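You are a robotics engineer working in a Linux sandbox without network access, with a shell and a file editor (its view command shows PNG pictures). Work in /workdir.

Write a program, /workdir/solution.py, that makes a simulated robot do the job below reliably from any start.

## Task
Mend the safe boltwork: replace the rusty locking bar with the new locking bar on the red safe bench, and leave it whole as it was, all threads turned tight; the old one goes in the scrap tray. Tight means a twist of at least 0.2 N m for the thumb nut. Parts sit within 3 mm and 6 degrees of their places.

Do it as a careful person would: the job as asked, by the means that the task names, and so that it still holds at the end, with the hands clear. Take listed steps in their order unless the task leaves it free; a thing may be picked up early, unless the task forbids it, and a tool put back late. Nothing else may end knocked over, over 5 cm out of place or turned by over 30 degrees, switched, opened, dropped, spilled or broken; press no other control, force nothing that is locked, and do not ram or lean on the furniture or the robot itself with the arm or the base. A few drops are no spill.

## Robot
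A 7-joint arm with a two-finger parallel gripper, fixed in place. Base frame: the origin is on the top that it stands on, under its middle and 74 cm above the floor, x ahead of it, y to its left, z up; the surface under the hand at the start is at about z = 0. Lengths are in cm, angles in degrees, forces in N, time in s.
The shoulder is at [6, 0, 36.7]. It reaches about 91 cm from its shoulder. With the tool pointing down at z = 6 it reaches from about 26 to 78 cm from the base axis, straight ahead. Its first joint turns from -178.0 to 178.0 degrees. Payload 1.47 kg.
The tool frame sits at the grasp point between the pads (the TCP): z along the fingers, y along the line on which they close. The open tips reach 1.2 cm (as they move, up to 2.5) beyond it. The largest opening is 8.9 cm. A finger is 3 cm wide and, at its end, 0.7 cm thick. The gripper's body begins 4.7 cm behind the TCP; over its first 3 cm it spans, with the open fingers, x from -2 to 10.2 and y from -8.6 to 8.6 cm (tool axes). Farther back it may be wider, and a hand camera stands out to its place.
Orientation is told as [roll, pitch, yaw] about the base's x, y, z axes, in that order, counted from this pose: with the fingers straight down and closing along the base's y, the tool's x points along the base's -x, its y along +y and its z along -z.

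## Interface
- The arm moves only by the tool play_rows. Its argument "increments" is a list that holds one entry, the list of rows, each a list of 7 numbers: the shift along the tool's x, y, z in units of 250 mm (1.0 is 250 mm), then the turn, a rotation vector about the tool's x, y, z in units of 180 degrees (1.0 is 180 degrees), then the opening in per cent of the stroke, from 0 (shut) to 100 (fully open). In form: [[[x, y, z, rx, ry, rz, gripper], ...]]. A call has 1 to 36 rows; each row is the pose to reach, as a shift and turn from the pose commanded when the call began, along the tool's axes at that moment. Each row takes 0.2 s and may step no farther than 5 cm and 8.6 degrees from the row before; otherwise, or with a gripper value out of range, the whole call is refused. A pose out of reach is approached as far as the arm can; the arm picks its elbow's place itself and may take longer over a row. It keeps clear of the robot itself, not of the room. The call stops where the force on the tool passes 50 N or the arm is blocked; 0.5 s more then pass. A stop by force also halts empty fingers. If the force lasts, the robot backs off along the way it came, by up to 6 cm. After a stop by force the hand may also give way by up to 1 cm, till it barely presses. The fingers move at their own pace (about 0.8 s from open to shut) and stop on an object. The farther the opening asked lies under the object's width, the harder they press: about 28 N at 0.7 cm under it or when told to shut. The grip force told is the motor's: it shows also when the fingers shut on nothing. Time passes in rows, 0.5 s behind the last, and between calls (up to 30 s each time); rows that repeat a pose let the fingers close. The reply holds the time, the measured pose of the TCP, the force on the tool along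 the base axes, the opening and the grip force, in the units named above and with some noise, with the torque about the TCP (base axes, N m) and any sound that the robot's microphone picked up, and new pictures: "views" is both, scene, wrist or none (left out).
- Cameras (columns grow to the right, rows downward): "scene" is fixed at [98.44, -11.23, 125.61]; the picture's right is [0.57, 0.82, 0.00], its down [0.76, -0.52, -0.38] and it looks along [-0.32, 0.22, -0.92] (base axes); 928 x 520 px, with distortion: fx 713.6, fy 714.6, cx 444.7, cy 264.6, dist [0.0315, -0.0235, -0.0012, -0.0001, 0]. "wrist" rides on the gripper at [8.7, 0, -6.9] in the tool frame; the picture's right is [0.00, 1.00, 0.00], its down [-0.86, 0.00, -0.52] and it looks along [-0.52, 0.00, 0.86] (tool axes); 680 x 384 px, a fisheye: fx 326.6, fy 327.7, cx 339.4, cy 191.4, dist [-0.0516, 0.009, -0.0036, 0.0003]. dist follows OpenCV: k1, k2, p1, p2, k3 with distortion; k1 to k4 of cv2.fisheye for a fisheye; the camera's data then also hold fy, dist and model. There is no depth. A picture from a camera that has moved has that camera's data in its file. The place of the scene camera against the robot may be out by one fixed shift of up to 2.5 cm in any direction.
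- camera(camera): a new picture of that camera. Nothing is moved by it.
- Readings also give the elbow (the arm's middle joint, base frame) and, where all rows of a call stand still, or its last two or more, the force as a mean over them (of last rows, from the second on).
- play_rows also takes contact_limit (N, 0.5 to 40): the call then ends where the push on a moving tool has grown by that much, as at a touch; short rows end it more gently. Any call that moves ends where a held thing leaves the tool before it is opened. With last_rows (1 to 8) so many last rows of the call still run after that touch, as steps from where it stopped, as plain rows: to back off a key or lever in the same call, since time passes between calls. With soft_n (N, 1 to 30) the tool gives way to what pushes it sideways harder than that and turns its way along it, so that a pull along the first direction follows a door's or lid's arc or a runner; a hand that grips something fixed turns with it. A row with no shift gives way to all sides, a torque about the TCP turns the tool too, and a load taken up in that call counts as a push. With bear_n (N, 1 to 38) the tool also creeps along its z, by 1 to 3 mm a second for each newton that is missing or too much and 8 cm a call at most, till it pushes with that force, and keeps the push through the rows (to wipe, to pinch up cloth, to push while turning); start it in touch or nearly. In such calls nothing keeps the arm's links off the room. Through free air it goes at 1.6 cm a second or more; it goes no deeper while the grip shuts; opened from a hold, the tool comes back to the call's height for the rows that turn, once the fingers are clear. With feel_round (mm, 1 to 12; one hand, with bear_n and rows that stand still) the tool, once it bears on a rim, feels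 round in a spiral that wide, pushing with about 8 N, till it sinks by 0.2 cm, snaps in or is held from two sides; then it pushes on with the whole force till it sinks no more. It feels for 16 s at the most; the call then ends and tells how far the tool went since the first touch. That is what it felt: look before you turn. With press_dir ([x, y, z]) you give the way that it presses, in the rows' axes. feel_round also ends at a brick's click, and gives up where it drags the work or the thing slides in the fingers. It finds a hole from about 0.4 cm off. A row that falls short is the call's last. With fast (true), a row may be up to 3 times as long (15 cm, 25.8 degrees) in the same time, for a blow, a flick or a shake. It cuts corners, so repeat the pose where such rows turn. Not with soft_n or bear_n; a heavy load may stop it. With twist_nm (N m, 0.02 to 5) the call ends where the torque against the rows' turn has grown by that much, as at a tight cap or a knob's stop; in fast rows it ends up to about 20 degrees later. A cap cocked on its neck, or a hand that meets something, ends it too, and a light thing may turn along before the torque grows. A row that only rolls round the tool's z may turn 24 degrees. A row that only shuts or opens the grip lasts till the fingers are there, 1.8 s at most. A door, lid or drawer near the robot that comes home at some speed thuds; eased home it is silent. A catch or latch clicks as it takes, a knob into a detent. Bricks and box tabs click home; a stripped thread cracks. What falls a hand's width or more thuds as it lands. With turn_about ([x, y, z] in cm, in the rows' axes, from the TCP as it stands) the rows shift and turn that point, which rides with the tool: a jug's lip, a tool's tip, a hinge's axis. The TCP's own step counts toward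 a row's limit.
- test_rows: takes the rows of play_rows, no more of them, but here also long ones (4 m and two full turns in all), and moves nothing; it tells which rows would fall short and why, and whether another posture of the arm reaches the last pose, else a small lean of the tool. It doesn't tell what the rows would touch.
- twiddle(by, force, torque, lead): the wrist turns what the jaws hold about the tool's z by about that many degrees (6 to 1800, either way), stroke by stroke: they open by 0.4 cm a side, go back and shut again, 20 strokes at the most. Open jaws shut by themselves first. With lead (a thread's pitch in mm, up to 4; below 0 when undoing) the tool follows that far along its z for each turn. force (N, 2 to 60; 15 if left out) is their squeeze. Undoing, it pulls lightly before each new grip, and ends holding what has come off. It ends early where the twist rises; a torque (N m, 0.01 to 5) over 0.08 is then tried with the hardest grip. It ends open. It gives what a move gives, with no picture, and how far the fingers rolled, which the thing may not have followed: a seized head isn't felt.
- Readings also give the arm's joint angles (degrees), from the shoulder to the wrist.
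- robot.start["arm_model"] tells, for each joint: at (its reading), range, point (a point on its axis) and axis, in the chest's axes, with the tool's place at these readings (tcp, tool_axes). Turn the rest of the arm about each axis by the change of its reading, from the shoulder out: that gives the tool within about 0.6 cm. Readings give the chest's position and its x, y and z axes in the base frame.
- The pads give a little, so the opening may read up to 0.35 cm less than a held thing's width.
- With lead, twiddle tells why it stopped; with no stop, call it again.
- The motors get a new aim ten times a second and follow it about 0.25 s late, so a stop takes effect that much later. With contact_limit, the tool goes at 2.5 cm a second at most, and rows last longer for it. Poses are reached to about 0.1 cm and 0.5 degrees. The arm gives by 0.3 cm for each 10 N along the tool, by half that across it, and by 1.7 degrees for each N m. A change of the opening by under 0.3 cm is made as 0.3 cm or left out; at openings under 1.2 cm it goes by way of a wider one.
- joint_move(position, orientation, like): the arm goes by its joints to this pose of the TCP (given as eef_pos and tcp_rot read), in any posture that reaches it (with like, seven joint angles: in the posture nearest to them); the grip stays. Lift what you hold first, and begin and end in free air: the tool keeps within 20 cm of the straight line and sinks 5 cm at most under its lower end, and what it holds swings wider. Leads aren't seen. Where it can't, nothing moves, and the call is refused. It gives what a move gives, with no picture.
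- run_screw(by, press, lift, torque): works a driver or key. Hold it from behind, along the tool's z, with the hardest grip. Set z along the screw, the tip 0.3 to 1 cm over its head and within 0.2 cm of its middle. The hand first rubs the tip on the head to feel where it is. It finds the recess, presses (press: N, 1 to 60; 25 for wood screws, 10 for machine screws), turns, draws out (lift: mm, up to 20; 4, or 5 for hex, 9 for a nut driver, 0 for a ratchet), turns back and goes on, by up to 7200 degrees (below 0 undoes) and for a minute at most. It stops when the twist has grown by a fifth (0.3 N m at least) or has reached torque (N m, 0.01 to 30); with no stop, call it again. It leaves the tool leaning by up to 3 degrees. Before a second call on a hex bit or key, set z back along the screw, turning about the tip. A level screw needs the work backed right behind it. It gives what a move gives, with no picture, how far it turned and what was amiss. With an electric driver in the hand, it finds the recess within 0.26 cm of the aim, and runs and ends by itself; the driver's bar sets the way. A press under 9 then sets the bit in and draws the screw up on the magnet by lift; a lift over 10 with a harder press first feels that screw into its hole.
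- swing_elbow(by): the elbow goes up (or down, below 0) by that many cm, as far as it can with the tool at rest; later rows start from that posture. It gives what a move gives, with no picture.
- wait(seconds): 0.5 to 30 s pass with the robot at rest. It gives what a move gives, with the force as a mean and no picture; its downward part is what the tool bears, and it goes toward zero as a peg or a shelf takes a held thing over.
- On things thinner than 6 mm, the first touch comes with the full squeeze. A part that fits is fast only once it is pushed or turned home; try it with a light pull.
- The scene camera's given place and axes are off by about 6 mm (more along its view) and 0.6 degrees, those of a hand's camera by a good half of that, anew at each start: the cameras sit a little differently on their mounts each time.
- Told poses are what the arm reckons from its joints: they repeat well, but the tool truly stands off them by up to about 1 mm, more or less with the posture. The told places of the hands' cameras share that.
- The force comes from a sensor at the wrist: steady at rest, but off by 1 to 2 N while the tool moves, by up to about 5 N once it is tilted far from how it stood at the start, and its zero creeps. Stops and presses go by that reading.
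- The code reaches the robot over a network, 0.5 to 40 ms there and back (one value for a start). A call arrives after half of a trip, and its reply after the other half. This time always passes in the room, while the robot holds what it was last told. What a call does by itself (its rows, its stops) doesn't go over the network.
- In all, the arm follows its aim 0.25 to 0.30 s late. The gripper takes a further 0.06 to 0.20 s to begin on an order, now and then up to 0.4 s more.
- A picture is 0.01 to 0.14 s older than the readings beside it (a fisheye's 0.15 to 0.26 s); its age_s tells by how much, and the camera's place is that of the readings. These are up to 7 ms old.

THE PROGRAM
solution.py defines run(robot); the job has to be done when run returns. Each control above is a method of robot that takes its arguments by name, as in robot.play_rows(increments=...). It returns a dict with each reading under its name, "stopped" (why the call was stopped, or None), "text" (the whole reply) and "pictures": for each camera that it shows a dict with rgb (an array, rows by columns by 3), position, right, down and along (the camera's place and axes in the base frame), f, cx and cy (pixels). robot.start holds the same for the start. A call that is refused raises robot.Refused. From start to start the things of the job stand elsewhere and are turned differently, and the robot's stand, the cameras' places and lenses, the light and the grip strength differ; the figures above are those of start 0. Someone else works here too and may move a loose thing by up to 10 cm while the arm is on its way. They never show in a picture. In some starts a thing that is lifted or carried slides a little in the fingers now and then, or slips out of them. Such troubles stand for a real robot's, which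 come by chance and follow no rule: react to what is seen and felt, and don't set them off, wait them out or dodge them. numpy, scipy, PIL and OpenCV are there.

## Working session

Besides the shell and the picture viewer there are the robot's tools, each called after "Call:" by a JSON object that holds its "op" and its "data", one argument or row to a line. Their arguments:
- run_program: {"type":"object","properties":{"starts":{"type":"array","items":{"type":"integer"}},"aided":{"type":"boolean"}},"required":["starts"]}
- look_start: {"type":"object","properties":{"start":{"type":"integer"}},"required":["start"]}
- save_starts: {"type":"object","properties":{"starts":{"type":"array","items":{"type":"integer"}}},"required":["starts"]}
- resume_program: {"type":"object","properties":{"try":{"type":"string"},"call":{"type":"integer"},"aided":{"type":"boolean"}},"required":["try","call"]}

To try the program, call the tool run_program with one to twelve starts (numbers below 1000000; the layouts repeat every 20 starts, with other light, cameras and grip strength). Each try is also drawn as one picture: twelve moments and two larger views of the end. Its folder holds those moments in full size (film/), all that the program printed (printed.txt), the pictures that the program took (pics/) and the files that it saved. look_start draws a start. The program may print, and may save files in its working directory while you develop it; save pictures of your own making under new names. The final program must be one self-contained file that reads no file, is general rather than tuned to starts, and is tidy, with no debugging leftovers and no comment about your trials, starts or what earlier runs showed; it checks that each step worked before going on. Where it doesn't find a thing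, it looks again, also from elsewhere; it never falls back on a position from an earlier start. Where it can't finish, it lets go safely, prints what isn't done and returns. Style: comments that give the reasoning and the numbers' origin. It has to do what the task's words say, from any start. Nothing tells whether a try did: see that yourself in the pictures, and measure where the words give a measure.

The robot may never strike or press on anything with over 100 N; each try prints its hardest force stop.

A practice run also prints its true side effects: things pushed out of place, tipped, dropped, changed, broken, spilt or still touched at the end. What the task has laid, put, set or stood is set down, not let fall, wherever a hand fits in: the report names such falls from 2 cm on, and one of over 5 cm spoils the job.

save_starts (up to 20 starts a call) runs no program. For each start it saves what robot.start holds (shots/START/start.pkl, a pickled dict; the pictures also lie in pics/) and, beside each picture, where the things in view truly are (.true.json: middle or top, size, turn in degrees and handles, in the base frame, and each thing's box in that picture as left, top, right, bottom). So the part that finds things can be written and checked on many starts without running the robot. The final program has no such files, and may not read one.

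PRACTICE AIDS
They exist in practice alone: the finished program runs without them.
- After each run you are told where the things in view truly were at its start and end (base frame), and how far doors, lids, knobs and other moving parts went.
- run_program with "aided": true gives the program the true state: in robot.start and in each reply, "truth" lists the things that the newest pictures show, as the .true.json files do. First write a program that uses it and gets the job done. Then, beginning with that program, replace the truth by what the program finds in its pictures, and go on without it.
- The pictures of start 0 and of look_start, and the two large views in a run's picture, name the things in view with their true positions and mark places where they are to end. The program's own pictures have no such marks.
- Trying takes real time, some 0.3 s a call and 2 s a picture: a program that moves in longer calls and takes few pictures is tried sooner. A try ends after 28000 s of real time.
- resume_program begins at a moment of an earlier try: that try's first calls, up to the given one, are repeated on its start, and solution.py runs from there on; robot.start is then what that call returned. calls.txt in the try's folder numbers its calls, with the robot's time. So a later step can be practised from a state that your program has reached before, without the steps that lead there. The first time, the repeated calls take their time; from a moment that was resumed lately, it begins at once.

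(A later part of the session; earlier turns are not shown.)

```bash
cd /workdir && cat src/c_hand.py src/d_planning.py
```

```text
# ----------------------------------------------------------------- moving

STROKE = 8.9
SHOULDER = np.array([6.0, 0.0, 36.7])
DOWN = turn(x=180)              # fingers down, the camera on the +x side
TRAVEL_HEIGHT = CASE_TOP + 2.0  # for the lowest point of hand and load
TOUCH = 4.0                     # twice the force sensor's error while the tool moves


def bearing(position):
    return np.degrees(np.arctan2(position[1] - SHOULDER[1], position[0] - SHOULDER[0]))


def tool_pose(position, swing, lean=(0, 0, 0)):
    """The tool with its camera swung round from the side away from the robot, then leant."""
    return pose(position, lean) @ turn(z=bearing(position) + swing) @ DOWN


def swing_and_lean(tool):
    axis = np.cross(-UP, tool[:3, 2])
    lean = axis / (norm(axis) + 1e-9) * np.degrees(np.arctan2(norm(axis), -tool[2, 2]))
    return wrap(yaw_of(pose(rotvec=-lean) @ tool) - bearing(tool[:3, 3])), lean


def reachable(tool):
    """By the arm's model the sixth joint lies 24.7 behind the TCP and 7.6 off the
    tool's axis, at most 64.9 from the shoulder; the seventh turns 175 either way."""
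    wrist = apply(tool, (0, 0, -24.7)) - SHOULDER
    along = wrist @ tool[:3, 2]
    stretch = np.hypot(along, norm(wrist - along * tool[:3, 2]) - 7.6)
    return 26 < stretch < 64.0 and abs(swing_and_lean(tool)[0]) < 150


def viewpoint(point, swing, distance, pitch, aside):
    """The tool pose that shows a point mid-picture, or so far aside; leant outward only as reach demands."""
    outward = apply(turn(z=bearing(point)), (0, -1, 0))
    in_view = shift(8.7 - 0.52 * distance, aside, -6.9 + 0.86 * distance)  # the camera's place and axis
    for angle in range(0, 62, 2):
        tool = tool_pose(point, swing, angle * outward) @ turn(y=pitch) @ inv(in_view)
        if reachable(tool):
            return tool
    raise Trouble("a place is out of the arm's reach")


def cloud(boxes, step):
    """Points that fill boxes, no farther apart than a step."""
    def ticks(low, high):
        return np.linspace(low, high, int(np.ceil((high - low) / step)) + 1)

    return np.array([point for box in boxes
                     for point in itertools.product(ticks(*box[:2]), ticks(*box[2:4]), ticks(*box[4:]))])


@functools.lru_cache(maxsize=None)
def hand_points(width):
    """The hand's bulk in the tool's axes, as traced in side views by the scene camera."""
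    half, tip = width / 2, fingertip(width)
    fingers = (both_sides(-1.5, 1.5, half, half + 0.7, tip - 1, tip)
               + both_sides(-1.5, 1.5, half + 1.25, half + 1.25, tip - 4, tip - 1))
    knuckle = [np.interp(width, (0, 2, 3.4, STROKE), values)
               for values in ((5.2, 6.2, 6.9, 8.8), (-3.6, -4.2, -4.7, -6.9))]
    links = [(x, side * y, z) for y, z in np.linspace((half + 1.7, tip - 4.6), knuckle, 10)
             for x in (-0.9, 0, 0.9) for side in (-1, 1)]
    body = [(-2.6, 2.6, -5.2, 5.2, -4.7, -4.7), (-5.6, -3.0, -1.7, 1.7, -12, -8.2),
            (3.0, 11.2, -1.3, 1.3, -10, -6.6), *both_sides(0, 0, knuckle[0], knuckle[0], -9, knuckle[1])]
    wrist = [(x, y, z) for x, y in circle(4.5, sides=12) for z in (-8, -11, -15, -20, -25)]
    return np.vstack([cloud(fingers, 0.5), links, cloud(body, 1.4), wrist])


class Hand:
    """The arm's controls in terms of poses.

    Rows count from the commanded pose but are worked out from the measured
    one, so each move also makes up for what the last one fell short by.
    """

    def __init__(self, robot):
        self.robot = robot
        self.reading = robot.start
        self.opening = min(self.width, STROKE)
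        self.load = None
        self.wood, self.correction = View.WOOD, np.eye(4)

    @property
    def width(self):
        return self.reading["width"]

    @property
    def tool(self):
        told = Rotation.from_euler("xyz", self.reading["tcp_rot"], degrees=True)
        return pose(self.reading["eef_pos"], told.as_rotvec(degrees=True)) @ turn(y=180)

    def bulk(self):
        """Points of the hand and of what it holds, in the tool's axes."""
        points = hand_points(round(self.width, 1))
        return np.vstack([points, apply(self.load.held, self.load.points)]) if self.load else points

    def call(self, control, **arguments):
        """Runs one of the robot's controls and returns why it stopped, if it did."""
        try:
            self.reading = getattr(self.robot, control)(**arguments)
        except self.robot.Refused as refusal:
            raise Trouble(f"{control} was refused: {refusal}") from None
        part = self.load
        if part:
            part.place = self.tool @ part.held
            if self.width < 0.3:  # less than any part's thickness
                self.load = None
                raise Trouble(f"the {part.name} has left the fingers")
        return self.reading["stopped"] or ""

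    def play(self, path, **options):
        """Follows a list of poses; two rows at rest let the arm, 0.3 s late, catch up."""
        for first in range(0, len(path), 20):  # 20 steps of 8 degrees stay under a half turn
            back = inv(self.tool)
            steps = [back @ tool for tool in path[first:first + 20]]
            rows = [np.r_[step[:3, 3] / 25, rotvec_of(step) / 180, 100 * self.opening / STROKE].tolist()
                    for step in steps + steps[-1:] * 2]
            stopped = self.call("play_rows", increments=[rows], **options)
            if stopped:
                return stopped
        return ""

    def move(self, target, step=2.0, **options):
        """Goes in a straight line."""
        start = self.tool
        change = inv(start) @ target
        count = int(max(norm(change[:3, 3]) / step, norm(rotvec_of(change)) / 6)) + 1
        return self.play([start @ pose(change[:3, 3] * share, rotvec_of(change) * share)
                          for share in np.arange(1, count + 1) / count], **options)

    def reach(self, target, limit=TOUCH):
        """Goes in a straight line on which nothing should be met."""
        self.move(target, step=0.5, contact_limit=limit)
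        if norm((self.tool - target)[:3, 3]) > 0.4:
            raise Trouble("the hand was stopped short of its aim")

    def touch_down(self, depth):
        """Sinks at 1 cm a second, which adds at most 8 N while a stop takes effect; tells if it touched."""
        return bool(self.move(shift(z=-depth) @ self.tool, step=0.2, contact_limit=TOUCH))

    def jaws(self, opening):
        self.opening = min(opening, STROKE)
        if abs(self.opening - self.width) > 0.15:
            self.play([self.tool])

    def release(self, opening):
        self.load = None
        self.jaws(opening)

    def look(self):
        view = View(self.robot.camera(camera="wrist")["pictures"]["wrist"], self.wood, self.correction)
        for side in (0, 180):
            view = view.behind(FINGER, self.tool @ turn(z=side) @ shift(0, self.width / 2, fingertip(self.width)))
        return view

    def unfold(self, target):
        """Goes by the joints into the plain elbow-up posture, which all later moves keep."""
        told = Rotation.from_matrix((target @ turn(y=180))[:3, :3]).as_euler("xyz", degrees=True)
        posture = [float(bearing(target[:3, 3])), 10, 0, 100, 0, 80, float(-swing_and_lean(target)[0])]
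        if self.call("joint_move", position=target[:3, 3].tolist(), orientation=told.tolist(), like=posture):
            raise Trouble("the arm was stopped on its way to the case")

    def cross(self, target, raised):
        """Goes to above the target, with each pose on the way lifted clear by `raised`.

        The swing is changed evenly, so the last joint never runs into its stop.
        """
        start, target = self.tool, raised(target)
        (swing, lean), (end_swing, end_lean) = swing_and_lean(start), swing_and_lean(target)
        last_joint = self.reading["joint angles"][6]
        swing = wrap(swing + last_joint) - last_joint
        turning = abs(end_swing - swing + wrap(bearing(target[:3, 3]) - bearing(start[:3, 3])))
        count = int(max(norm((target - start)[:3, 3]) / 3, (turning + norm(end_lean - lean)) / 7)) + 1
        states = np.linspace(np.r_[start[:3, 3], swing, lean], np.r_[target[:3, 3], end_swing, end_lean], count + 1)
        stopped = self.play([raised(tool_pose(state[:3], state[3], state[4:])) for state in states[1:]])
        if stopped or norm((self.tool - target)[:3, 3]) > 1.5:
            raise Trouble("the arm didn't get to where it was sent")


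# --------------------------------------------------------------- planning

APPROACH = 3.5  # from so far back along the tool the fingertips clear anything loose on the bench
SURE, LIKELY = 0.7, 0.5  # likeness: a right fit scores 0.7 to 0.9, a chance match under 0.5


class Part:
    """A loose thing: its shape, how it may be gripped, and where it was last seen."""

    def __init__(self, name, solid, boxes, width=0.0, grips=(), seat=None):
        self.name, self.solid, self.boxes = name, solid, boxes
        self.points = cloud(boxes, 0.7)
        self.width = width
        self.grips = sorted(grips, key=lambda grip: grip[0])
        self.seat = seat
        self.place = seat
        self.held = None  # its pose in the tool's axes


def pinches(spots, yaws, width, depths, rolls=(0,)):
    """Tool poses in a part's frame, as (cost, pose); the plainest grip costs nothing.

    spots are (cost, point between the pads); the pads' lowest corner reaches a depth below that point.
    """
    pitches = (0, 10, -10, 20, -20, 30, -30, 38, -38, 46, -46)
    for (cost, spot), yaw, depth, pitch, roll in itertools.product(spots, yaws, depths, pitches, rolls):
        sine, cosine = np.sin(np.radians(abs(pitch))), np.cos(np.radians(pitch))
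        # A pitched pad bears with its low corner, so that corner is brought toward the spot.
        bearing_length = min(3.0, depth / (sine + 1e-9))
        aside = 1.5 - bearing_length / 2
        beyond = (depth - (1.5 - aside) * sine) / cosine
        yield (cost + abs(pitch) / 15 + abs(roll) / 10 + 3 * (1 - depth / depths[0]),
               shift(*spot) @ turn(z=yaw) @ turn(x=roll) @ turn(y=pitch) @ DOWN
               @ shift(-np.sign(pitch) * aside, 0, beyond - fingertip(width)))


def cheapest(options, extra_cost):
    """The (total, choice) with the least cost of its own plus extra cost; options come cheapest first."""
    best = (np.inf, None)
    for cost, choice in options:
        if cost >= best[0]:
            break
        best = min(best, (cost + extra_cost(choice), choice), key=lambda pair: pair[0])
    return best


class Bench:
    """What stands where, and which ways that leaves for the hand."""

    def __init__(self, case):
        self.case = case
        self.plan = Plan(case, (-45, 42), (-48, 45), 0.3)
        self.case_plan = Plan(case, (-26, 5), (-10, 10), 0.3)
        self.clutter = np.zeros(self.plan.grid.shape[:2], np.float32)
        self.seen = np.zeros(self.clutter.shape, bool)

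        # Each part is best held over its centre of mass.  The plates' grips leave
        # the fingertips 1 mm over the bench; the carrier is held by its stem.
        nut = [(-1.3, 1.3, -0.6, 0.6, 0, NUT_HEIGHT), (-0.6, 0.6, -1.3, 1.3, 0, NUT_HEIGHT)]
        nut_grips = list(pinches([(0, (0, 0, NUT_HEIGHT))], range(0, 360, 20), 2.6, (1.3, 0.8)))
        self.nuts = [Part("thumb nut", NUT, nut, 2.6, nut_grips, case @ seat) for seat in NUT_SEATS]
        spots = [(abs(y) / 2, (0, y, PLATE)) for y in (0, 2, -2, 4, -4, 6, -6)]
        self.strap = Part("guide strap", STRAP, [(-1.1, 1.1, -7.2, 7.2, 0, PLATE)], 2.2,
                          pinches(spots, (90, 270), 2.2, (0.6, 0.45)), case @ STRAP_SEAT)
        by_stem = pinches([(0, (-2.9, 0, PLATE)), (1, (-4.7, 0, PLATE))], (0, 180), 2.0, (0.6, 0.45))
        by_arm = pinches([(2, (0, y, PLATE)) for y in (3, -3, 4.7, -4.7)], (90, 270), 2.2, (0.6, 0.45))
        self.carrier = Part("bolt carrier", CARRIER, [(-1.1, 1.1, -6.2, 6.2, 0, PLATE), (-6.2, -1.1, -1, 1, 0, PLATE)],
                            2.1, [*by_stem, *by_arm], case @ CARRIER_SEAT)
        bar = [(-BAR_HALF, BAR_HALF, -1, 1, -1, 1), (PIN_X - 0.35, PIN_X + 0.35, -0.35, 0.35, 1, 2.3)]
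        spots = [((x + 0.3) ** 2 / 4, (x, 0, 0)) for x in (-0.3, 0.5, -1.1, 1.7, -2.2, 3, -4, 4.4)]
        bar_grips = list(pinches(spots, (0, 180), 2.0, (0.8, 0.6, 0.4), (0, 6, -6, 12, -12, 18, -18)))
        self.rusty_bar = Part("rusty locking bar", RUSTY_BAR, bar, 2.0, bar_grips, case @ BAR_SEAT)
        self.new_bar = Part("new locking bar", NEW_BAR, bar, 2.0, bar_grips, case @ BAR_SEAT)
        self.new_bar.place = None
        x, y = TRAY_HALF
        self.tray = Part("scrap tray", TRAY, [
            (-x, x, -y, y, 0, TRAY_FLOOR), *both_sides(-x, x, y - TRAY_WALL, y, 0, TRAY_RIM),
            (x - TRAY_WALL, x, -y, y, 0, TRAY_RIM), (-x, TRAY_WALL - x, -y, y, 0, TRAY_RIM)])
        self.parts = [*self.nuts, self.strap, self.carrier, self.rusty_bar, self.new_bar, self.tray]

    def others(self, *parts):
        return [other for other in self.parts if other not in parts and other.place is not None]

    def on_case(self, place):
        """Nothing that lies on the bench or in the tray has its origin as high as the case's floor."""
        return place[2, 3] > CASE_FLOOR - 0.5

    def seated(self, part):
        """Within two thirds of the 3 mm and 6 degrees allowed; a nut may be turned any way."""
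        error = inv(part.seat) @ part.place
        angle = tilt_of(error) if part.solid is NUT else norm(rotvec_of(error))
        return norm(error[:3, 3]) < 0.2 and angle < 4

    def on_stud(self, nut):
        offset = (inv(nut.seat) @ nut.place)[:3, 3]
        return norm(offset[:2]) < 0.4 and -0.4 < offset[2] < 1.0

    def in_tray(self, part):
        points = apply(inv(self.tray.place) @ part.place, part.points)
        return bool(np.all(np.abs(points[:, :2]) < TRAY_HALF)) and part.place[2, 3] < TRAY_FLOOR + 1.4

    def refined(self, part, views, guess):
        """The (likeness, pose) of a part near a guess, leaving out what may cover it."""
        covers = [(other.solid, other.place) for other in self.others(part) if other.place[2, 3] > guess[2, 3] + 0.5]
        for cover in covers + [(CASE, self.case)] * (not self.on_case(guess)):
            views = [view.behind(*cover) for view in views]
        tilting = 0.01 if part is self.tray else 1.0
        spread = (1, 1, 0.4 * tilting, 4 * tilting, 6 * tilting, 6)
        place = fit_pose(views, part.solid, guess, spread, (12, 8, 6, 4, 3, 2), guess)
        # A tilt that moves no point by over 2 mm is within what the fit can tell.
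        level = pose(place[:3, 3], (0, 0, yaw_of(place)))
        if np.abs(apply(place, part.points) - apply(level, part.points)).max() < 0.2:
            resting = -part.points[:, 2].min()
            place = at_height(level, resting) if level[2, 3] < resting + 0.2 else level
        return likeness(views, part.solid, place), place

    def guesses(self, part, views, plan):
        """Where a part may lie, on the bench or dropped onto the case."""
        for solid, place in [(other.solid, other.place) for other in self.others(part)] + [(CRANK, self.case)]:
            if solid.colour == part.solid.colour:
                views = [view.behind(solid, place) for view in views]
        found = sightings([view.behind(CASE, self.case) for view in views], part.solid, plan, 0, 3)
        if part not in (self.tray, self.new_bar):
            found += sightings(views, part.solid, self.case_plan, STRAP_SEAT[2, 3], 2)
        return [place for _, place in found]

    def recognise(self, part, views, plan):
        """Updates a part's place from these views; tells whether they show it."""
        def best_of(guesses):
            flips = (0, 180) if part in (self.new_bar, self.rusty_bar) else (0,)
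            return max((self.refined(part, views, guess @ turn(z=flip)) for guess in guesses for flip in flips),
                       key=lambda fit: fit[0], default=(0, None))

        last = [] if part.place is None else [part.place]
        score, place = best_of(last)
        if score < SURE:
            score, place = best_of(last + self.guesses(part, views, plan))
        if score < LIKELY:
            return False
        if part is self.strap and place[:3, 0] @ part.place[:3, 0] < 0:
            place = place @ turn(z=180)  # its two ends look alike
        part.place = place
        return True

    def chart(self, views, load):
        """Notes how high things may stand where no view shows either wood or a known thing.

        A small patch is taken for a small thing.  A large one may be the
        leaflet, which stands beside the case and rises by 2 for each 1 outward.
        """
        plan = self.plan
        points = apply(self.case, np.dstack([plan.grid, np.zeros(self.clutter.shape)]))
        self.seen, explained = np.zeros((2,) + self.clutter.shape, bool)
        for view in views:
            known = view.mask(CASE, self.case, 6) | (view.colour("wood") > 0.5)
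            for part in self.others(load):
                known |= view.mask(part.solid, part.place, 8)
            pixels = view.project(points)
            self.seen |= sample(~view.hidden, pixels) > 0.5
            explained |= sample(known & ~view.hidden, pixels) > 0.5
        unknown = cv2.morphologyEx(np.uint8(self.seen & ~explained), cv2.MORPH_OPEN, np.ones((5, 5)))  # not stains
        patches = cv2.connectedComponents(unknown)[1]
        large = unknown * (np.bincount(patches.ravel())[patches] * plan.cell ** 2 > 60)

        def outward_sum(cells):
            total = np.cumsum(cells, 0, dtype=np.float32) * plan.cell
            return np.abs(total - total[np.argmin(np.abs(plan.ys))])

        behind = outward_sum(outward_sum(large) > 0)
        self.clutter = cv2.dilate(np.minimum(2.5 + 2 * behind, 28) * (unknown + behind > 0), np.ones((3, 3)))

    def clutter_under(self, points):
        return self.plan.read(self.clutter, points)

    def gap(self, points, part):
        """The least distance from points to anything but the bench's top and the given part, up to 1."""
        clutter = self.clutter_under(points)
        gap = np.min(points[:, 2] - clutter, initial=1.0, where=clutter > 0)
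        points = points[points[:, 2] < TRAVEL_HEIGHT]
        groups = [(self.case, CASE_SHELL + CASE_WORKS + BAR_REST)]
        for frame, boxes in groups + [(other.place, other.boxes) for other in self.others(part)]:
            low, high = np.array(boxes)[:, 0::2], np.array(boxes)[:, 1::2]
            local = apply(inv(frame), points)
            local = local[np.all((local > low.min(0) - 1) & (local < high.max(0) + 1), 1), None]
            gap = np.min(norm(np.maximum(np.maximum(low - local, local - high), 0), axis=-1), initial=gap)
        return gap

    def awkwardness(self, tool, part):
        """The cost of bringing the hand down to a pose at a part, and the opening to do it with."""
        back = tool @ shift(z=-APPROACH)
        if not (reachable(tool) and reachable(back)):
            return np.inf, None
        way = [tool, tool @ shift(z=-1.2), tool @ shift(z=-2.4), back, shift(z=2) @ back, shift(z=4.5) @ back]

        # In the case all is known to a millimetre; loose things are known less well.
        wanted = 0.25 if tool[2, 3] > BAR_SEAT[2, 3] else 0.5

        def tightness(opening):
            points, gap = hand_points(opening), 1.0
            if apply(tool, points)[:, 2].min() < 0.04:
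                return np.inf
            for frame in way:
                gap = min(gap, self.gap(apply(frame, points), part))
                if gap < 0.08:
                    return np.inf
            return 4 * max(0.0, wanted - gap)

        cost, opening = cheapest([(0, round(part.width + 1.4, 1)), (0.7, round(part.width + 0.7, 1))], tightness)
        return cost + abs(swing_and_lean(tool)[0]) / 300, opening

    def best_goal(self, part, held, goals):
        """The (cost, pose) to set a held part down at.  The hand may stay 2 mm high, as the part is let down by touch."""
        return cheapest(goals, lambda goal: self.awkwardness(shift(z=0.2) @ goal @ inv(held), part)[0])

    def best_grip(self, part, goals):
        """A grip that suits where the part lies and, unless that is dearer than a second grip, where it is to go."""
        def extra_cost(grip):
            cost = self.awkwardness(part.place @ grip, part)[0]
            return cost + min(3, self.best_goal(part, inv(grip), goals)[0]) if goals and cost < np.inf else cost

        grip = cheapest(part.grips, extra_cost)[1]
        if grip is None:
            raise Trouble(f"the fingers can't get at the {part.name}")
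        return grip

    def way_out(self, part, points):
        """Shifts that bring a gripped part out from under the case's edge, or away from its feet."""
        if self.on_case(part.place):
            return []
        lift = 0.5 * UP
        least = min(0.3, self.gap(points + lift, part)) - 0.03
        for distance, angle in [(0, 0), *itertools.product((1.5, 3, 5, 7.5, 10), range(0, 360, 30))]:
            aside = self.case[:3, :3] @ apply(turn(z=angle), (distance, 0, 0))
            if (all(self.gap(points + aside + z * UP, part) > 0.3 for z in range(1, 9))
                    and all(self.gap(points + lift + aside * share, part) > max(least, 0)
                            for share in (0.2, 0.4, 0.6, 0.8, 1))):
                return [lift, lift + aside] if distance else []
        return []

    def parking(self, part):
        """Free places on the bench as (cost, pose): roomy, near the case and well within reach."""
        taken = (self.clutter > 0) | ~self.seen
        groups = [(self.case, CASE_SHELL + BAR_REST)] + [(other.place, other.boxes) for other in self.others(part)]
        for frame, boxes in groups:
            for box in boxes:
                taken |= self.plan.covered(apply(frame, cloud([box], 50)))
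        room = self.plan.distance_to(taken)
        goals = []
        for x, y in self.plan.grid[::5, ::5][room[::5, ::5] > 3]:
            spot = apply(self.case, (x, y, 0))
            # Lying along the arm, a part can be gripped with the hand leant outward as well.
            goal = pose((*spot[:2], -part.points[:, 2].min()), (0, 0, bearing(spot) + 90 * (part is self.strap)))
            spare = self.plan.read(room, apply(goal, part.points)).min()
            radius = norm((spot - SHOULDER)[:2])
            cost = 0.6 * max(0, 6 - spare) + 0.2 * max(0, radius - 63, 38 - radius) + 0.04 * np.hypot(x, y)
            if spare > 1.5:
                goals += [(cost, goal @ turn(z=yaw)) for yaw in range(0, 360, 60 if part.solid is NUT else 180)]
        return sorted(goals, key=lambda goal: goal[0])[:600]

    def is_bare(self, view, part, goal):
        """Whether a view shows nothing but wood, give or take a stain, within 2 cm of a part at this goal."""
        near = self.plan.distance_to(self.plan.covered(apply(goal, part.points))) < 2
        (wood,), seen = self.plan.layers([view.behind(CASE, self.case, 6)], ["wood"], 0)
        return np.sum(near & seen & (wood < 0.5)) * self.plan.cell ** 2 < 1.5

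    def tray_places(self, part):
        """Poses of a bar on the tray's floor as (cost, pose); a round bar may go in rolled."""
        inner = np.array(TRAY_HALF) - TRAY_WALL
        goals = []
        for x, y, yaw in itertools.product((0, 1.2, -1.2), (0, 1.2, -1.2, 2.2, -2.2), (0, 15, -15, 30, -30)):
            spare = np.min(inner - np.abs(apply(pose((x, y, 0), (0, 0, yaw)), part.points)[:, :2]))
            for flip, roll, pitch in itertools.product((0, 180), (0, 10, -10, 20, -20, 30, -30), (0, 8, -8, 16, -16)):
                # Leant either way, the bar or the lower finger touches the floor with the bar's middle so much higher.
                higher = max(BAR_HALF * np.sin(np.radians(abs(pitch))), 2.2 * np.sin(np.radians(abs(roll))))
                goal = pose((x, y, TRAY_FLOOR + 1 + higher), (0, 0, yaw + flip)) @ turn(y=pitch) @ turn(x=roll)
                if spare > 0.6:
                    goals.append((max(0, 2 - spare) + 2 * higher + (abs(roll) + abs(pitch)) / 50, self.tray.place @ goal))
        return sorted(goals, key=lambda goal: goal[0])
```

```bash
cd /workdir && cat src/e_handling.py src/f_job.py
```

```text
# --------------------------------------------------------------- handling

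HOVER = 2.8  # over a seat; the strap then clears the studs, the tallest thing to pass, by 8 mm


class Handler:
    """Finds, picks up and sets down parts."""

    def __init__(self, robot):
        self.hand = Hand(robot)
        self.bench = None

    def raised(self, tool):
        points = apply(tool, self.hand.bulk())
        floor = np.maximum(TRAVEL_HEIGHT, self.bench.clutter_under(points) + 2)
        return shift(z=max(0, np.max(floor - points[:, 2]))) @ tool

    def rise(self):
        target = self.raised(self.hand.tool)
        if target[2, 3] > self.hand.tool[2, 3] + 0.4:
            self.hand.reach(target, limit=20)  # a part may rub on its pins

    def travel(self, target):
        self.rise()
        self.hand.cross(target, self.raised)
        self.hand.reach(target)
        self.hand.reach(target)  # makes up for the last millimetre

    def withdraw(self):
        self.hand.reach(self.hand.tool @ shift(z=-APPROACH), limit=10)

    def look_at(self, point, swing=0, distance=16, pitch=0, aside=0):
        self.rise()
        self.hand.cross(viewpoint(point, swing, distance, pitch, aside), self.raised)
        view, load = self.hand.look(), self.hand.load
        return view.behind(load.solid, load.place, 12) if load else view

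    def spot_case(self):
        """The case's rough pose; the arm swings elsewhere while it hides the case or faces away from it."""
        hand = self.hand
        hand.move(at_height(hand.tool, max(42, hand.tool[2, 3])))  # well over the leaflet
        for angle in (None, 0, 55, -55, 110, -110):
            if angle is not None:
                hand.unfold(viewpoint(apply(turn(z=angle), (55, 0, 0)), 0, 50, 25, 0))
            for camera in ("scene", "wrist"):
                case = find_case(View(hand.robot.camera(camera=camera)["pictures"][camera]))
                if case is not None:
                    return case
        raise Trouble("the boltwork is nowhere to be seen")

    def get_bearings(self):
        """Measures the case's pose, the bench's colour and the hand camera's place."""
        hand = self.hand
        case = self.spot_case()
        hand.unfold(viewpoint(apply(case, (-4, 0, 0)), 0, 50, 25, 0))
        view = hand.look()
        hand.wood = view.wood = view.bench_chroma()
        case = find_case(view)
        if case is None:
            raise Trouble("the hand camera doesn't show the boltwork")
        self.bench = Bench(case)
        views = [self.look_at(apply(case, (-4, 0, 8)), *angles)
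                 for angles in [(0, 25, 0), (-80, 16, 0), (-80, 16, 25), (0, 16, 25), (0, 16, 0), (80, 16, 0)]]
        case, hand.correction = calibrate(views, case)
        if likeness(views, CARRIER, case @ CARRIER_SEAT) < LIKELY:
            raise Trouble("the close views of the boltwork don't agree")
        self.bench = Bench(case)
        self.survey()
        return True

    def survey(self):
        """Looks over the whole bench for all that lies loose."""
        bench = self.bench
        views = [self.look_at(apply(bench.case, (x, y, 0)), 0, 46, 25)
                 for x, y in [(-14, 10), (6, 8), (6, -14), (-14, -18)]]
        for part in bench.parts:
            fitted = part.seat is not None and part.place is not None and bench.seated(part)
            if part is not self.hand.load and not fitted:
                bench.recognise(part, views, bench.plan)
        bench.chart(views, self.hand.load)

    def locate(self, part):
        """Measures a part's place from two sides and returns those views; searches for it if it is gone."""
        for swings in [(-40, 40), (55, -25), (-70, 10), (80, 0)]:
            if part.place is not None:
                expected = at_height(part.place, min(part.place[2, 3], CASE_TOP))[:3, 3]
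                aside = 9 if self.hand.load else 0  # past what is in the fingers
                views = [self.look_at(expected, swing, aside=np.sign(swing) * aside) for swing in swings]
                if self.bench.recognise(part, views, Plan(shift(*expected[:2]), (-20, 20), (-20, 20), 0.25)):
                    if norm(part.place[:2, 3] - expected[:2]) < 3:
                        return views
                    continue
            self.survey()
        raise Trouble(f"the {part.name} is nowhere to be seen")

    def grip(self, part):
        """Shuts the fingers on a part and checks by their opening that it is between them."""
        hand, opening = self.hand, self.hand.opening
        hand.jaws(0)
        if abs(hand.width - part.width) > 0.45:  # the pads give by up to 0.35
            hand.jaws(opening)
            self.withdraw()
            raise Trouble(f"the fingers missed the {part.name}")
        self.hold(part)

    def hold(self, part):
        part.held = inv(self.hand.tool) @ part.place
        self.hand.load, self.hand.opening = part, 0

    def take(self, part, views, goals=()):
        """Picks up a part just located in these views, in a grip that suits the goals if there is one."""
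        hand, bench = self.hand, self.bench
        grip = bench.best_grip(part, goals)
        hand.jaws(bench.awkwardness(part.place @ grip, part)[1])
        self.travel(part.place @ grip @ shift(z=-APPROACH))
        # It may have been moved while the arm was on its way.
        view = hand.look()
        score, place = bench.refined(part, [view], part.place)
        if score < 0.25 or norm((place - part.place)[:3, 3]) > 0.8:
            raise Trouble(f"the {part.name} is no longer where it was")
        hand.reach(part.place @ grip)
        self.grip(part)
        start = hand.tool
        for offset in bench.way_out(part, apply(start, hand.bulk())):
            hand.reach(shift(*offset) @ start, limit=12)
        self.rise()
        self.measure_grip(part)

    def measure_grip(self, part):
        """Sees how a part now sits in the fingers; returns how far it has slid.

        Between flat pads it can only shift along them and turn about the line of closing.
        """
        hand = self.hand
        view, tool, before = hand.look(), hand.tool, part.held
        pads = shift(z=fingertip(part.width) - 0.5)
        # A nut is too small for one picture to tell its distance.
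        spread = (0.6, 0.1, 0.03 if part.solid is NUT else 0.3, 1, 8, 1)

        def fitted(slide, pitch):
            guess = tool @ pads @ pose((slide, 0, 0), (0, pitch, 0)) @ inv(pads) @ before
            place = fit_pose([view], part.solid, guess, spread, (24, 16, 12, 8, 6, 4, 3, 2, 2), tool)
            return likeness([view], part.solid, place) - 0.03 * bool(slide or pitch), place

        score, place = fitted(0, 0)
        if score < SURE:
            score, place = max((fitted(*change) for change in itertools.product((0, 1.2, -1.2), (0, 18, -18))),
                               key=lambda fit: fit[0])
        slid = norm(apply(place, part.points) - apply(part.place, part.points), axis=1).max()
        if slid > 0.25 or part.solid is not NUT:  # less than that may be the nut's fit erring
            part.place, part.held = place, inv(tool) @ place
        return slid

    def hover(self, part, goals):
        """Brings the held part to just over the best of its goals and returns that goal."""
        for _ in range(4):
            goal = self.bench.best_goal(part, part.held, goals)[1]
            if goal is None:
                raise Trouble(f"the {part.name} can't be set down from this grip")
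            self.travel(shift(z=HOVER) @ goal @ inv(part.held))
            if self.measure_grip(part) < 0.7:
                self.hand.reach(shift(z=HOVER) @ goal @ inv(part.held))
                return goal
        raise Trouble(f"the {part.name} keeps sliding in the fingers")

    def lower(self, part, goal):
        """Lets the held part down until it bears; returns how high it then stands over its goal."""
        if not self.hand.touch_down(HOVER + 1.5):
            raise Trouble(f"nothing bears the {part.name} where it should")
        return part.place[2, 3] - goal[2, 3]

    def let_go(self, part):
        opening = self.bench.awkwardness(shift(z=0.3) @ self.hand.tool, part)[1]
        self.hand.release(opening or part.width + 0.7)
        self.withdraw()

    def park(self, part):
        """Sets the held part down on a free place, after a look that it still is free."""
        bench = self.bench
        goals = bench.parking(part)
        goal = bench.best_goal(part, part.held, goals)[1]
        if goal is None or not bench.is_bare(self.look_at(goal[:3, 3], aside=9), part, goal):
            self.survey()
            goals = bench.parking(part)
        goal = self.hover(part, goals)
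        if self.lower(part, goal) > 0.6:
            self.survey()
            raise Trouble(f"the {part.name} came to bear above the bench")
        self.let_go(part)


# ---------------------------------------------------------------- the job

LEAD = 1.25         # mm a turn: the nut rises 7 mm in 5.6 turns
THREAD_START = 0.7  # over its seat a nut rests on the thread, steadied by the stud's plain end
NUT_GRIP = 2.8      # the TCP over a nut's foot, which leaves the fingertips 3 mm over the strap
TIGHT = 0.35        # safely over the 0.2 N m asked for
SQUEEZE = 30


class Job(Handler):
    """The steps.  Each first looks or feels how things stand and returns True
    only if they are as they should be; otherwise it acts and is called again."""

    def steps(self):
        yield "finding the boltwork", self.get_bearings
        for number in (0, 1):
            yield f"taking thumb nut {number + 1} off", lambda n=number: self.take_off(self.bench.nuts[n])
        yield "taking the guide strap off", lambda: self.take_off(self.bench.strap)
        yield "taking the bolt carrier off", lambda: self.take_off(self.bench.carrier)
        yield "laying the rusty bar in the scrap tray", self.scrap_bar
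        yield "fitting the new bar", self.fit_bar
        yield "refitting the bolt carrier", lambda: self.fit_plate(self.bench.carrier)
        yield "refitting the guide strap", lambda: self.fit_plate(self.bench.strap)
        for number in (0, 1):
            yield f"tightening thumb nut {number + 1}", lambda n=number: self.fit_nut(self.bench.nuts[n])
        yield "checking that the rusty bar is still in the tray", self.scrap_bar

    def insist(self, step):
        """Repeats a step until it reports success; a part left in the fingers is put down to be gripped afresh."""
        reason = "it never came right"
        for _ in range(10):
            try:
                if self.hand.load:
                    self.park(self.hand.load)
                if step():
                    return
            except Trouble as trouble:
                reason = str(trouble)
                print(f"Trying again: {reason}.")
        raise Trouble(reason)

    def take_off(self, part):
        views = self.locate(part)
        if not self.bench.on_case(part.place):
            return True
        if part.solid is NUT and self.bench.on_stud(part):
            self.run_nut(part, "come off", by=-1800, lead=-LEAD)
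            part.place = self.hand.tool @ shift(z=NUT_GRIP) @ DOWN
            self.hold(part)
            self.rise()
            self.measure_grip(part)
        else:
            self.take(part, views)
        self.park(part)
        return False

    def run_nut(self, nut, ending, **turning):
        """Twiddles a nut along its stud until the robot gives this reason for stopping."""
        hand = self.hand
        hand.jaws(nut.width + 1.2)

        def on_nut(swing):
            return tool_pose((*nut.seat[:2, 3], max(nut.place[2, 3], nut.seat[2, 3]) + NUT_GRIP), swing)

        self.travel(on_nut(0))
        for _ in range(6):  # a call makes about 2.5 turns
            stopped = hand.call("twiddle", force=SQUEEZE, **turning)
            hand.opening = hand.width
            if ending in stopped:
                return
            if stopped:
                raise Trouble(f"turning the thumb nut ended early: {stopped}")
            # The strokes let the hand wander by a millimetre, so it is centred again.
            nut.place = fit_pose([hand.look()], NUT, nut.place, (0.02, 0.02, 0.5, 0.1, 0.1, 0.1), (16, 10, 6, 4, 2))
            hand.reach(on_nut(swing_and_lean(hand.tool)[0]))
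        raise Trouble("the thumb nut doesn't follow the fingers")

    def scrap_bar(self):
        bench, bar = self.bench, self.bench.rusty_bar
        self.locate(bench.tray)
        views = self.locate(bar)
        if bench.in_tray(bar):
            return True
        self.take(bar, views, bench.tray_places(bar))
        for _ in range(3):
            goal = self.hover(bar, bench.tray_places(bar))
            score, place = bench.refined(bench.tray, [self.hand.look()], bench.tray.place)
            if score > LIKELY and norm((place - bench.tray.place)[:3, 3]) < 1 and self.lower(bar, goal) < 0.6:
                self.let_go(bar)
                bar.place = pose((*goal[:2, 3], TRAY_FLOOR + 1), (0, 0, yaw_of(goal)))
                return False
            self.locate(bench.tray)
        raise Trouble("the rusty bar didn't get down to the tray's floor")

    def fit_bar(self):
        bar = self.bench.new_bar
        if bar.place is None or not self.bench.seated(bar):
            self.lay_bar_in()
            return False
        if not self.pinch_pin(0, 7.45, 90):
            self.roll_bar_upright()
            return False
        if abs(self.height_at(-7.6, 0) - self.height_at(-7.6, 5)) > 0.2:
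            raise Trouble("the new bar's pin doesn't stand as high as its neighbour")
        return True

    def lay_bar_in(self):
        """Lays the new bar in its slot a little forward, as its head clears the stop by only 1 mm."""
        bar = self.bench.new_bar
        self.take(bar, self.locate(bar), [(0, bar.seat @ shift(x=0.3))])
        for forward in (0.3, 0.7):
            if self.lower(bar, self.hover(bar, [(0, bar.seat @ shift(x=forward))])) < 0.5:
                self.let_go(bar)
                bar.place = bar.seat
                return
        raise Trouble("the new bar didn't go down into its slot")

    def fingertips_at(self, x, y, z, yaw=0):
        """The upright tool with its fingertips at this point of the case, closing across the bars at yaw 0."""
        poses = [self.bench.case @ pose((x, y, z), (0, 0, yaw + flip)) @ DOWN @ shift(z=-fingertip(1.8))
                 for flip in (0, 180)]
        return min(poses, key=lambda tool: abs(swing_and_lean(tool)[0]))

    def pinch_pin(self, y, z, yaw):
        """Shuts the fingertips on a bar's pin, which draws it to its place; tells whether it was there."""
        hand = self.hand
        self.rise()
        hand.jaws(3.6)
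        self.travel(self.fingertips_at(-7.6, y, z, yaw))
        for opening in (2.0, 1.3, 0):  # by stages, so that the pin is pushed and not struck
            hand.jaws(opening)
        found = 0.3 < hand.width < 1.1
        hand.jaws(2.0)
        self.withdraw()
        return found

    def height_at(self, x, y, lowest=7.6):
        """Feels with shut fingers how high something stands in the case."""
        hand = self.hand
        self.rise()
        hand.jaws(0)
        self.travel(self.fingertips_at(x, y, 10))
        hand.touch_down(10 - lowest)
        return apply(inv(self.bench.case) @ hand.tool, (0, 0, fingertip(0)))[2]

    def roll_bar_upright(self):
        """Rolls a bar that lies on its side.  In the slot, unlike on the bench, the
        hand can lean by 30 degrees either way; a pinch at the pin does the rest."""
        hand, bar = self.hand, self.bench.new_bar
        sides = [side for side in (1, -1) if self.height_at(-7.4, 2.45 * side, 5.9) > 6.3]
        if len(sides) != 1:
            raise Trouble("the new bar's pin can't be felt")
        upright, axis = self.fingertips_at(-3.3, 0, 5.75), bar.seat

        def leant(angle):
            return axis @ turn(x=sides[0] * angle) @ inv(axis) @ upright

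        self.rise()
        hand.jaws(2.9)
        self.travel(leant(-30) @ shift(z=-APPROACH))
        hand.reach(leant(-30))
        self.grip(bar)
        lift = shift(z=0.6)  # the head's corners sweep 0.4 below its faces
        hand.reach(lift @ leant(-30), limit=12)
        hand.play([lift @ leant(angle) for angle in range(-26, 31, 4)], contact_limit=12)
        hand.touch_down(1.0)
        hand.release(2.9)
        bar.place = bar.seat
        self.withdraw()
        self.pinch_pin(0, 7.9, 0)

    def put_on_pins(self, part, goals):
        """Lowers the held part over its pins or studs, feeling round for them if it lands on top."""
        for _ in range(2):
            goal = self.hover(part, goals)
            if self.lower(part, goal) > 0.3:
                self.hand.play([self.hand.tool] * 8, bear_n=6, feel_round=4)
            if part.place[2, 3] - goal[2, 3] < 0.3:
                self.let_go(part)
                return
        raise Trouble(f"the {part.name} didn't go down onto its seat")

    def fit_plate(self, plate):
        views = self.locate(plate)
        if self.bench.seated(plate):
            return True
        goals = [(0, plate.seat)]
        self.take(plate, views, goals)
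        self.put_on_pins(plate, goals)
        return False

    def fit_nut(self, nut):
        views = self.locate(nut)
        if not self.bench.on_stud(nut):
            goals = [(0, nut.seat @ pose((0, 0, THREAD_START), (0, 0, yaw))) for yaw in range(0, 360, 30)]
            self.take(nut, views, goals)
            self.put_on_pins(nut, goals)
            return False
        self.run_nut(nut, "torque asked for", by=1800, lead=LEAD, torque=TIGHT)
        self.withdraw()
        self.locate(nut)
        if not self.bench.seated(nut):
            raise Trouble("the thumb nut is tight before it is down")
        return True

    def stand_clear(self):
        """Lets down whatever is still held where the hand is, and lifts the hand away."""
        hand = self.hand
        if hand.load:
            hand.touch_down(hand.tool[2, 3])
            hand.release(hand.width + 1)
        hand.move(at_height(hand.tool, max(30, hand.tool[2, 3])))


def run(robot):
    job = Job(robot)
    steps = list(job.steps())
    try:
        while steps:
            job.insist(steps[0][1])
            steps.pop(0)
        print("The boltwork is mended.")
    except Trouble as trouble:
        print(f"Stopped because {trouble}. Not done: {'; '.join(name for name, _ in steps)}.")
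    try:
        job.stand_clear()
    except Trouble as trouble:
        print(f"The hand couldn't be lifted clear: {trouble}.")
```

```bash
cd /workdir && cat tmp/dev.py && cat tmp/replay.py && cat tmp/calls.py && cat tmp/lib.py
```

```text
# ---- dev hooks
import pickle as _pk, time as _time, traceback as _tb
np.set_printoptions(precision=2, suppress=True, linewidth=200)
_LOG=[];_REC=[];_S={}
_OFF={'thumb nut':(0,0,-.8),'guide strap':(0,0,-.35),'bolt carrier':(2.55,0,-.35),'locking bar':(0,0,-.65),'rusty locking bar':(0,0,-.65),'scrap tray':(0,0,-1.2)}
_print=print
def _log(*a):
    s=f"[{len(_REC)} {_S.get('t',0):.0f}] "+' '.join(str(round(float(x),2)) if isinstance(x,(float,np.floating)) else str(x) for x in a);_LOG.append(s)
    if _S.get('echo'): _print(s)
def print(*a): _log('##',*a);_print(f'[{len(_REC)}]',*a)
class _Robot:
    def __init__(s,r): s.r=r;s.start=r.start;s.Refused=r.Refused
    def __getattr__(s,n):
        def f(**k):
            try: o=getattr(s.r,n)(**k)
            except s.r.Refused as e:
                _REC.append((n,k,str(e)));raise
            d=dict(o);d['pictures']={c:dict(p,rgb=cv2.imencode('.png',np.asarray(p['rgb'],np.uint8))[1]) for c,p in (o.get('pictures') or {}).items()};_REC.append((n,k,d))
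            if 'time_s' in o:_S['t']=o['time_s']
            if o.get('pictures'):_S['truth']=o.get('truth')
            st=o.get('stopped')
            if n=='twiddle': _log('twiddle',o.get('fingers rolled'),o['eef_pos'][2],o['width'],st)
            elif st and 'changed by as much' not in st: _log('STOP',n,st,o.get('width'),o.get('eef_pos'))
            if 'out of reach' in o['text']: _log('OUT OF REACH')
            return o
        return f
def _cf(b,T):
    e=inv(b.case)@T;return np.r_[e[:3,3],yaw_of(e),tilt_of(e)].round(1)
def _err(part):
    n=part.name.replace('new ','');c=apply(part.place,-np.array(_OFF[n]))
    T=[t for t in _S.get('truth') or [] if t['name']==n and 'centre' in t]
    if not T: return ''
    t=min(T,key=lambda t:norm(t['centre']-c));m=2 if n in('scrap tray',) else 1
    return f"err {(c-t['centre']).round(2)} yaw {wrap(m*(yaw_of(part.place)-t['yaw']))/m:.0f} truetilt {t['tilt']}"
def _wrap(cls,name,after):
    f=getattr(cls,name)
    def g(s,*a,**k):
        t=_time.time();r=f(s,*a,**k);_S['dt']=round(_time.time()-t,1);after(s,r,*a);return r
    setattr(cls,name,g)
_wrap(Bench,'refined',lambda s,r,p,v,g:(_S.setdefault('sc',[]).append(round(r[0],2)),len(v)==1 and _log(' check',p.name,_S.pop('sc'),norm((r[1]-g)[:3,3]))))
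_wrap(Bench,'recognise',lambda s,r,p,v,pl:_log(' see' if len(v)<4 else ' survey',p.name,r,_S.pop('sc',None),*((_cf(s,p.place),_err(p)) if r else ()),_S['dt']))
_wrap(Bench,'best_grip',lambda s,r,p,g:_log(' grip',p.name,r[:3,3],rotvec_of(r@DOWN).round(),np.array(s.awkwardness(p.place@r,p)),_S['dt']))
_wrap(Bench,'way_out',lambda s,r,*a:r and _log(' way out',r[-1]))
_wrap(Handler,'measure_grip',lambda s,r,p:_log(' held',p.name,'slid',r,p.held[:3,3],'tilt',180-tilt_of(p.held),_err(p),_S['dt']))
_wrap(Handler,'lower',lambda s,r,p,g:_log(' lower',p.name,r,_cf(s.bench,g)))
_wrap(Job,'height_at',lambda s,r,*a:_log(' height',a,r))
_wrap(Job,'pinch_pin',lambda s,r,*a:_log(' pinch',a,r))
_run=run
def run(robot):
    try: _run(_Robot(robot))
    except Exception: _print(_tb.format_exc()[-1500:]);_LOG.append(_tb.format_exc())
    open('log.txt','w').write('\n'.join(_LOG)+'\n')
    _pk.dump(({k:v for k,v in robot.start.items() if k!='pictures'},_REC),open('rec.pkl','wb'))
import glob,sys
exec(''.join(open(f).read() for f in sorted(glob.glob('/workdir/src/[a-z]_*.py')))+open('/workdir/tmp/dev.py').read())
_src=open('/workdir/tmp/lib.py').read();exec(_src[_src.index('from data'):])
class End(BaseException): pass
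def rundir(d): return glob.glob(f'/workdir/runs/{d}')[0]
def record(d): return pickle.load(open(rundir(d)+'/rec.pkl','rb'))
def withpics(d,i,o):
    o=dict(o);o['pictures']={c:dict(p,rgb=cv2.imdecode(p['rgb'],1)) for c,p in o['pictures'].items()};return o
class Fake:
    class Refused(Exception): pass
    def __init__(s,d,stop): s.d=d;s.start,s.rec=record(d);s.i=0;s.stop=stop
    def __getattr__(s,n):
        def f(**k):
            if s.i>=min(s.stop,len(s.rec)): raise End
            m,_,o=s.rec[s.i];s.i+=1
            if m!=n: _print('DIVERGED at',s.i,m,n);raise End
            if isinstance(o,str): raise s.Refused(o)
            return withpics(s.d,s.i,o)
        return f
def replay(d,stop=1e9,echo=False):
    _S['echo']=echo;_REC.clear();job=Job(_Robot(Fake(d,stop)))
    try:
        for n,s in job.steps(): job.insist(s)
    except End: pass
    _S['echo']=True
    return job
def viewat(d,i,job):
    "view of call i (1-based) with the hand put at the reading before it"
    rec=record(d)[1];h=job.hand
    h.reading=[o for n,k,o in rec[:i] if 'eef_pos' in o][-1]
    class R:
        def camera(s,**k): return withpics(d,i,rec[i-1][2])
    r=h.robot;h.robot=R();v=h.look();h.robot=r;return v
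P=_print
__all__=[k for k in globals() if not k.startswith('__')]
import sys,glob,pickle,numpy as np
d,a,b=sys.argv[1],int(sys.argv[2]),int(sys.argv[3])
rec=pickle.load(open(glob.glob(f'/workdir/runs/{d}')[0]+'/rec.pkl','rb'))[1]
for i in range(a,b+1):
    n,k,o=rec[i-1]
    if isinstance(o,str): print(i,n,o);continue
    if n=='camera': print(i,n);continue
    k=dict(k);r=k.pop('increments',None)
    if r: r=(np.array(r[0][-1])*([25]*3+[180]*3+[.089])).round(1).tolist()
    ex=[l[:120] for l in o['text'].split('\n') if not l.startswith(('joints allow','stopped','mean')) and l.split(':')[0] not in ('time_s','eef_pos','tcp_rot','ft_force','ft_torque','width','grip_force','joint angles','elbow','chest position','chest axes')]
    print(i,n[:4],r,k or '',o['eef_pos'],'F',o['ft_force'],'w',o['width'],o['grip_force'],(o['stopped'] or '').replace('the force on the tool changed by as much as was asked','TOUCH').split(';')[0],ex or '')
import glob
exec(''.join(open(f).read() for f in sorted(glob.glob('/workdir/src/[a-z]_*.py'))))
from data import *
np.set_printoptions(precision=2,suppress=True,linewidth=200)
def overlay(v,items,crop=None,sc=3):
    im=cv2.resize(v.rgb.astype(np.uint8),None,fx=sc,fy=sc,interpolation=cv2.INTER_CUBIC)
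    h=cv2.resize(v.hidden.astype(np.uint8),None,fx=sc,fy=sc,interpolation=cv2.INTER_NEAREST)
    cv2.drawContours(im,cv2.findContours(h,cv2.RETR_LIST,cv2.CHAIN_APPROX_NONE)[0],-1,(255,0,255),1)
    for solid,place in items:
        sh=v.faces(solid,place);E=solid.edges
        for e,c in ((E[sh[E[:,2]]&sh[E[:,3]]&(np.sum(solid.normals[E[:,2]]*solid.normals[E[:,3]],1)<.5)],(0,255,255)),(E[sh[E[:,2]]&~sh[E[:,3]]],(0,255,0))):
            for q in (v.project(apply(place,solid.points[e[:,:2]].mean(1)))+.5)*sc-.5: cv2.circle(im,tuple(int(round(t)) for t in q),1 if sc>2 else 0,c,-1)
    if crop is not None:
        if len(crop)==2:
            c=v.project(items[0][1][:3,3]).astype(int);x=int(np.clip(c[0]-crop[0]//2,0,v.rgb.shape[1]-crop[0]));y=int(np.clip(c[1]-crop[1]//2,0,v.rgb.shape[0]-crop[1]));crop=(x,y,x+crop[0],y+crop[1])
        im=im[int(crop[1]*sc):int(crop[3]*sc),int(crop[0]*sc):int(crop[2]*sc)]
    return im
def truecase(i):
    t=truth(i)['strap'];return pose((*t['centre'][:2],0),(0,0,t['yaw']))
CAL=pickle.load(open('/workdir/tmp/cal.pk','rb'))
def mk(p,i,wood=View.WOOD):
    v=View(p,wood,CAL[i][1]);l=p['last'];w=l['width']
    T=np.eye(4);T[:3,:3]=Rotation.from_euler('xyz',l['tcp_rot'],degrees=True).as_matrix()@np.diag([-1,1,-1]);T[:3,3]=l['eef_pos'];v.tool=T
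    for a in (0,180): v=v.behind(FINGER,T@turn(z=a)@shift(0,w/2,fingertip(w)))
    return v
def woodof(i):
    v=mk(load(i,'*_over')[1],i);c=v.chroma()[~v.hidden];w=View.WOOD
    for r in (.15,.08): w=np.median(c[norm(c-w,axis=1)<r],0)
    return w
def truebar(i):
    t=truth(i)['bar'];c=np.array(t['centre'],float)
    if t['tilt']<45: c[2]-=.65
    return pose(c,(0,0,t['yaw']))
def wire(v,frame,boxes,sc=3,crop=None,im=None):
    if im is None: im=cv2.resize(np.clip(v.rgb*1.4,0,255).astype(np.uint8),None,fx=sc,fy=sc,interpolation=cv2.INTER_CUBIC)
    for b in boxes:
        C=np.array(list(itertools.product(b[:2],b[2:4],b[4:])),float)
        for i,j in itertools.combinations(range(8),2):
            if (C[i]!=C[j]).sum()==1:
                q=(v.project(apply(frame,np.linspace(C[i],C[j],12)))+.5)*sc-.5
                cv2.polylines(im,[np.round(q).astype(np.int32)],False,(0,255,0),1)
    if crop is not None:
        c=v.project(apply(frame,crop[0])).astype(int);x=int(np.clip(c[0]-crop[1]//2,0,v.rgb.shape[1]-crop[1]));y=int(np.clip(c[1]-crop[2]//2,0,v.rgb.shape[0]-crop[2]))
        im=im[int(y*sc):int((y+crop[2])*sc),int(x*sc):int((x+crop[1])*sc)]
    return im
OFF={'thumb nut':(0,0,-.8),'guide strap':(0,0,-.35),'bolt carrier':(2.55,0,-.35),'locking bar':(0,0,-.65),'rusty locking bar':(0,0,-.65)}
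SOL={'thumb nut':NUT,'guide strap':STRAP,'bolt carrier':CARRIER,'locking bar':NEW_BAR,'rusty locking bar':RUSTY_BAR}
def truepart(p,name,near):
    t=min([t for t in p['truth'] if t['name']==name and 'centre' in t],key=lambda t:norm(np.array(t['centre'])-near))
    return pose(t['centre'],(0,0,t['yaw']))@shift(*OFF[name])
```

```bash
cd /workdir && grep -h STOP runs/009*/log.txt | sed 's/^\[[^]]*\]//' | cut -c1-150 | sed 's/[0-9.]\+/N/g' | sort | uniq -c | sort -rn | head -30; echo; tail -n +1 runs/009_start26/log.txt | awk 'NR>45' | cut -c1-220 | head -50
```

```text
      2  STOP play_rows stopped in row N: the held thing left the tool; the commanded pose is now the measured one N [N, N, N]
      1  STOP play_rows stopped in row N: the held thing left the tool; the commanded pose is now the measured one N [-N, -N, N]
      1  STOP play_rows stopped in row N: it sank and bears again, or is held from two sides; the commanded pose is now the measured one N [N, N, N

[188 844]  grip new locking bar [1.7  0.44 2.05] [  0.  19. 179.] [2.  2.7] 1.9
[193 854]  check new locking bar [0.64] 0.07
[197 865] STOP play_rows stopped in row 5: the held thing left the tool; the commanded pose is now the measured one 0.0 [37.28, 39.35, 14.65]
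[197 865] ## Trying again: the new locking bar has left the fingers.
[201 872]  see new locking bar True [0.06, 0.06, 0.06, 0.06, 0.74, 0.84, 0.63, 0.54, 0.54, 0.61] [ -11.    -9.8    1.  -171.9    0. ] err [ 0.78 -0.11  0.65] yaw 1 truetilt 90 0.3
[201 872] ## Trying again: the fingers can't get at the new locking bar.
[205 882]  see new locking bar True [0.82, 0.71] [ -11.    -9.8    1.  -172.8    0. ] err [ 0.71 -0.16  0.65] yaw 0 truetilt 90 0.1
[205 882] ## Trying again: the fingers can't get at the new locking bar.
[209 891]  see new locking bar True [0.8, 0.65] [ -11.    -9.8    1.  -172.9    0. ] err [ 0.71 -0.15  0.65] yaw 0 truetilt 90 0.1
[209 891] ## Trying again: the fingers can't get at the new locking bar.
[213 900]  see new locking bar True [0.82, 0.7] [ -10.9   -9.8    1.  -172.8    0. ] err [ 0.71 -0.06  0.65] yaw 0 truetilt 90 0.1
[213 900] ## Trying again: the fingers can't get at the new locking bar.
[217 910]  see new locking bar True [0.8, 0.69] [ -11.    -9.8    1.  -172.9    0. ] err [ 0.71 -0.13  0.65] yaw 0 truetilt 90 0.1
[217 910] ## Trying again: the fingers can't get at the new locking bar.
[221 919]  see new locking bar True [0.82, 0.68] [ -11.    -9.8    1.  -172.9    0. ] err [ 0.71 -0.16  0.65] yaw 0 truetilt 90 0.1
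[221 919] ## Trying again: the fingers can't get at the new locking bar.
[225 928]  see new locking bar True [0.8, 0.66] [ -11.    -9.8    1.  -172.9    0. ] err [ 0.71 -0.12  0.65] yaw 0 truetilt 90 0.1
[225 928] ## Trying again: the fingers can't get at the new locking bar.
[229 937]  see new locking bar True [0.77, 0.7] [ -11.    -9.7    1.  -172.9    0. ] err [ 0.68 -0.18  0.65] yaw 0 truetilt 90 0.1
[229 937] ## Trying again: the fingers can't get at the new locking bar.
[233 946]  see new locking bar True [0.8, 0.66] [ -11.    -9.8    1.  -172.7    0. ] err [ 0.72 -0.15  0.65] yaw 0 truetilt 90 0.1
[233 946] ## Trying again: the fingers can't get at the new locking bar.
[233 946] ## Stopped because the fingers can't get at the new locking bar. Not done: fitting the new bar; refitting the bolt carrier; refitting the guide strap; tightening thumb nut 1; tightening thumb nut 2; checking th
```

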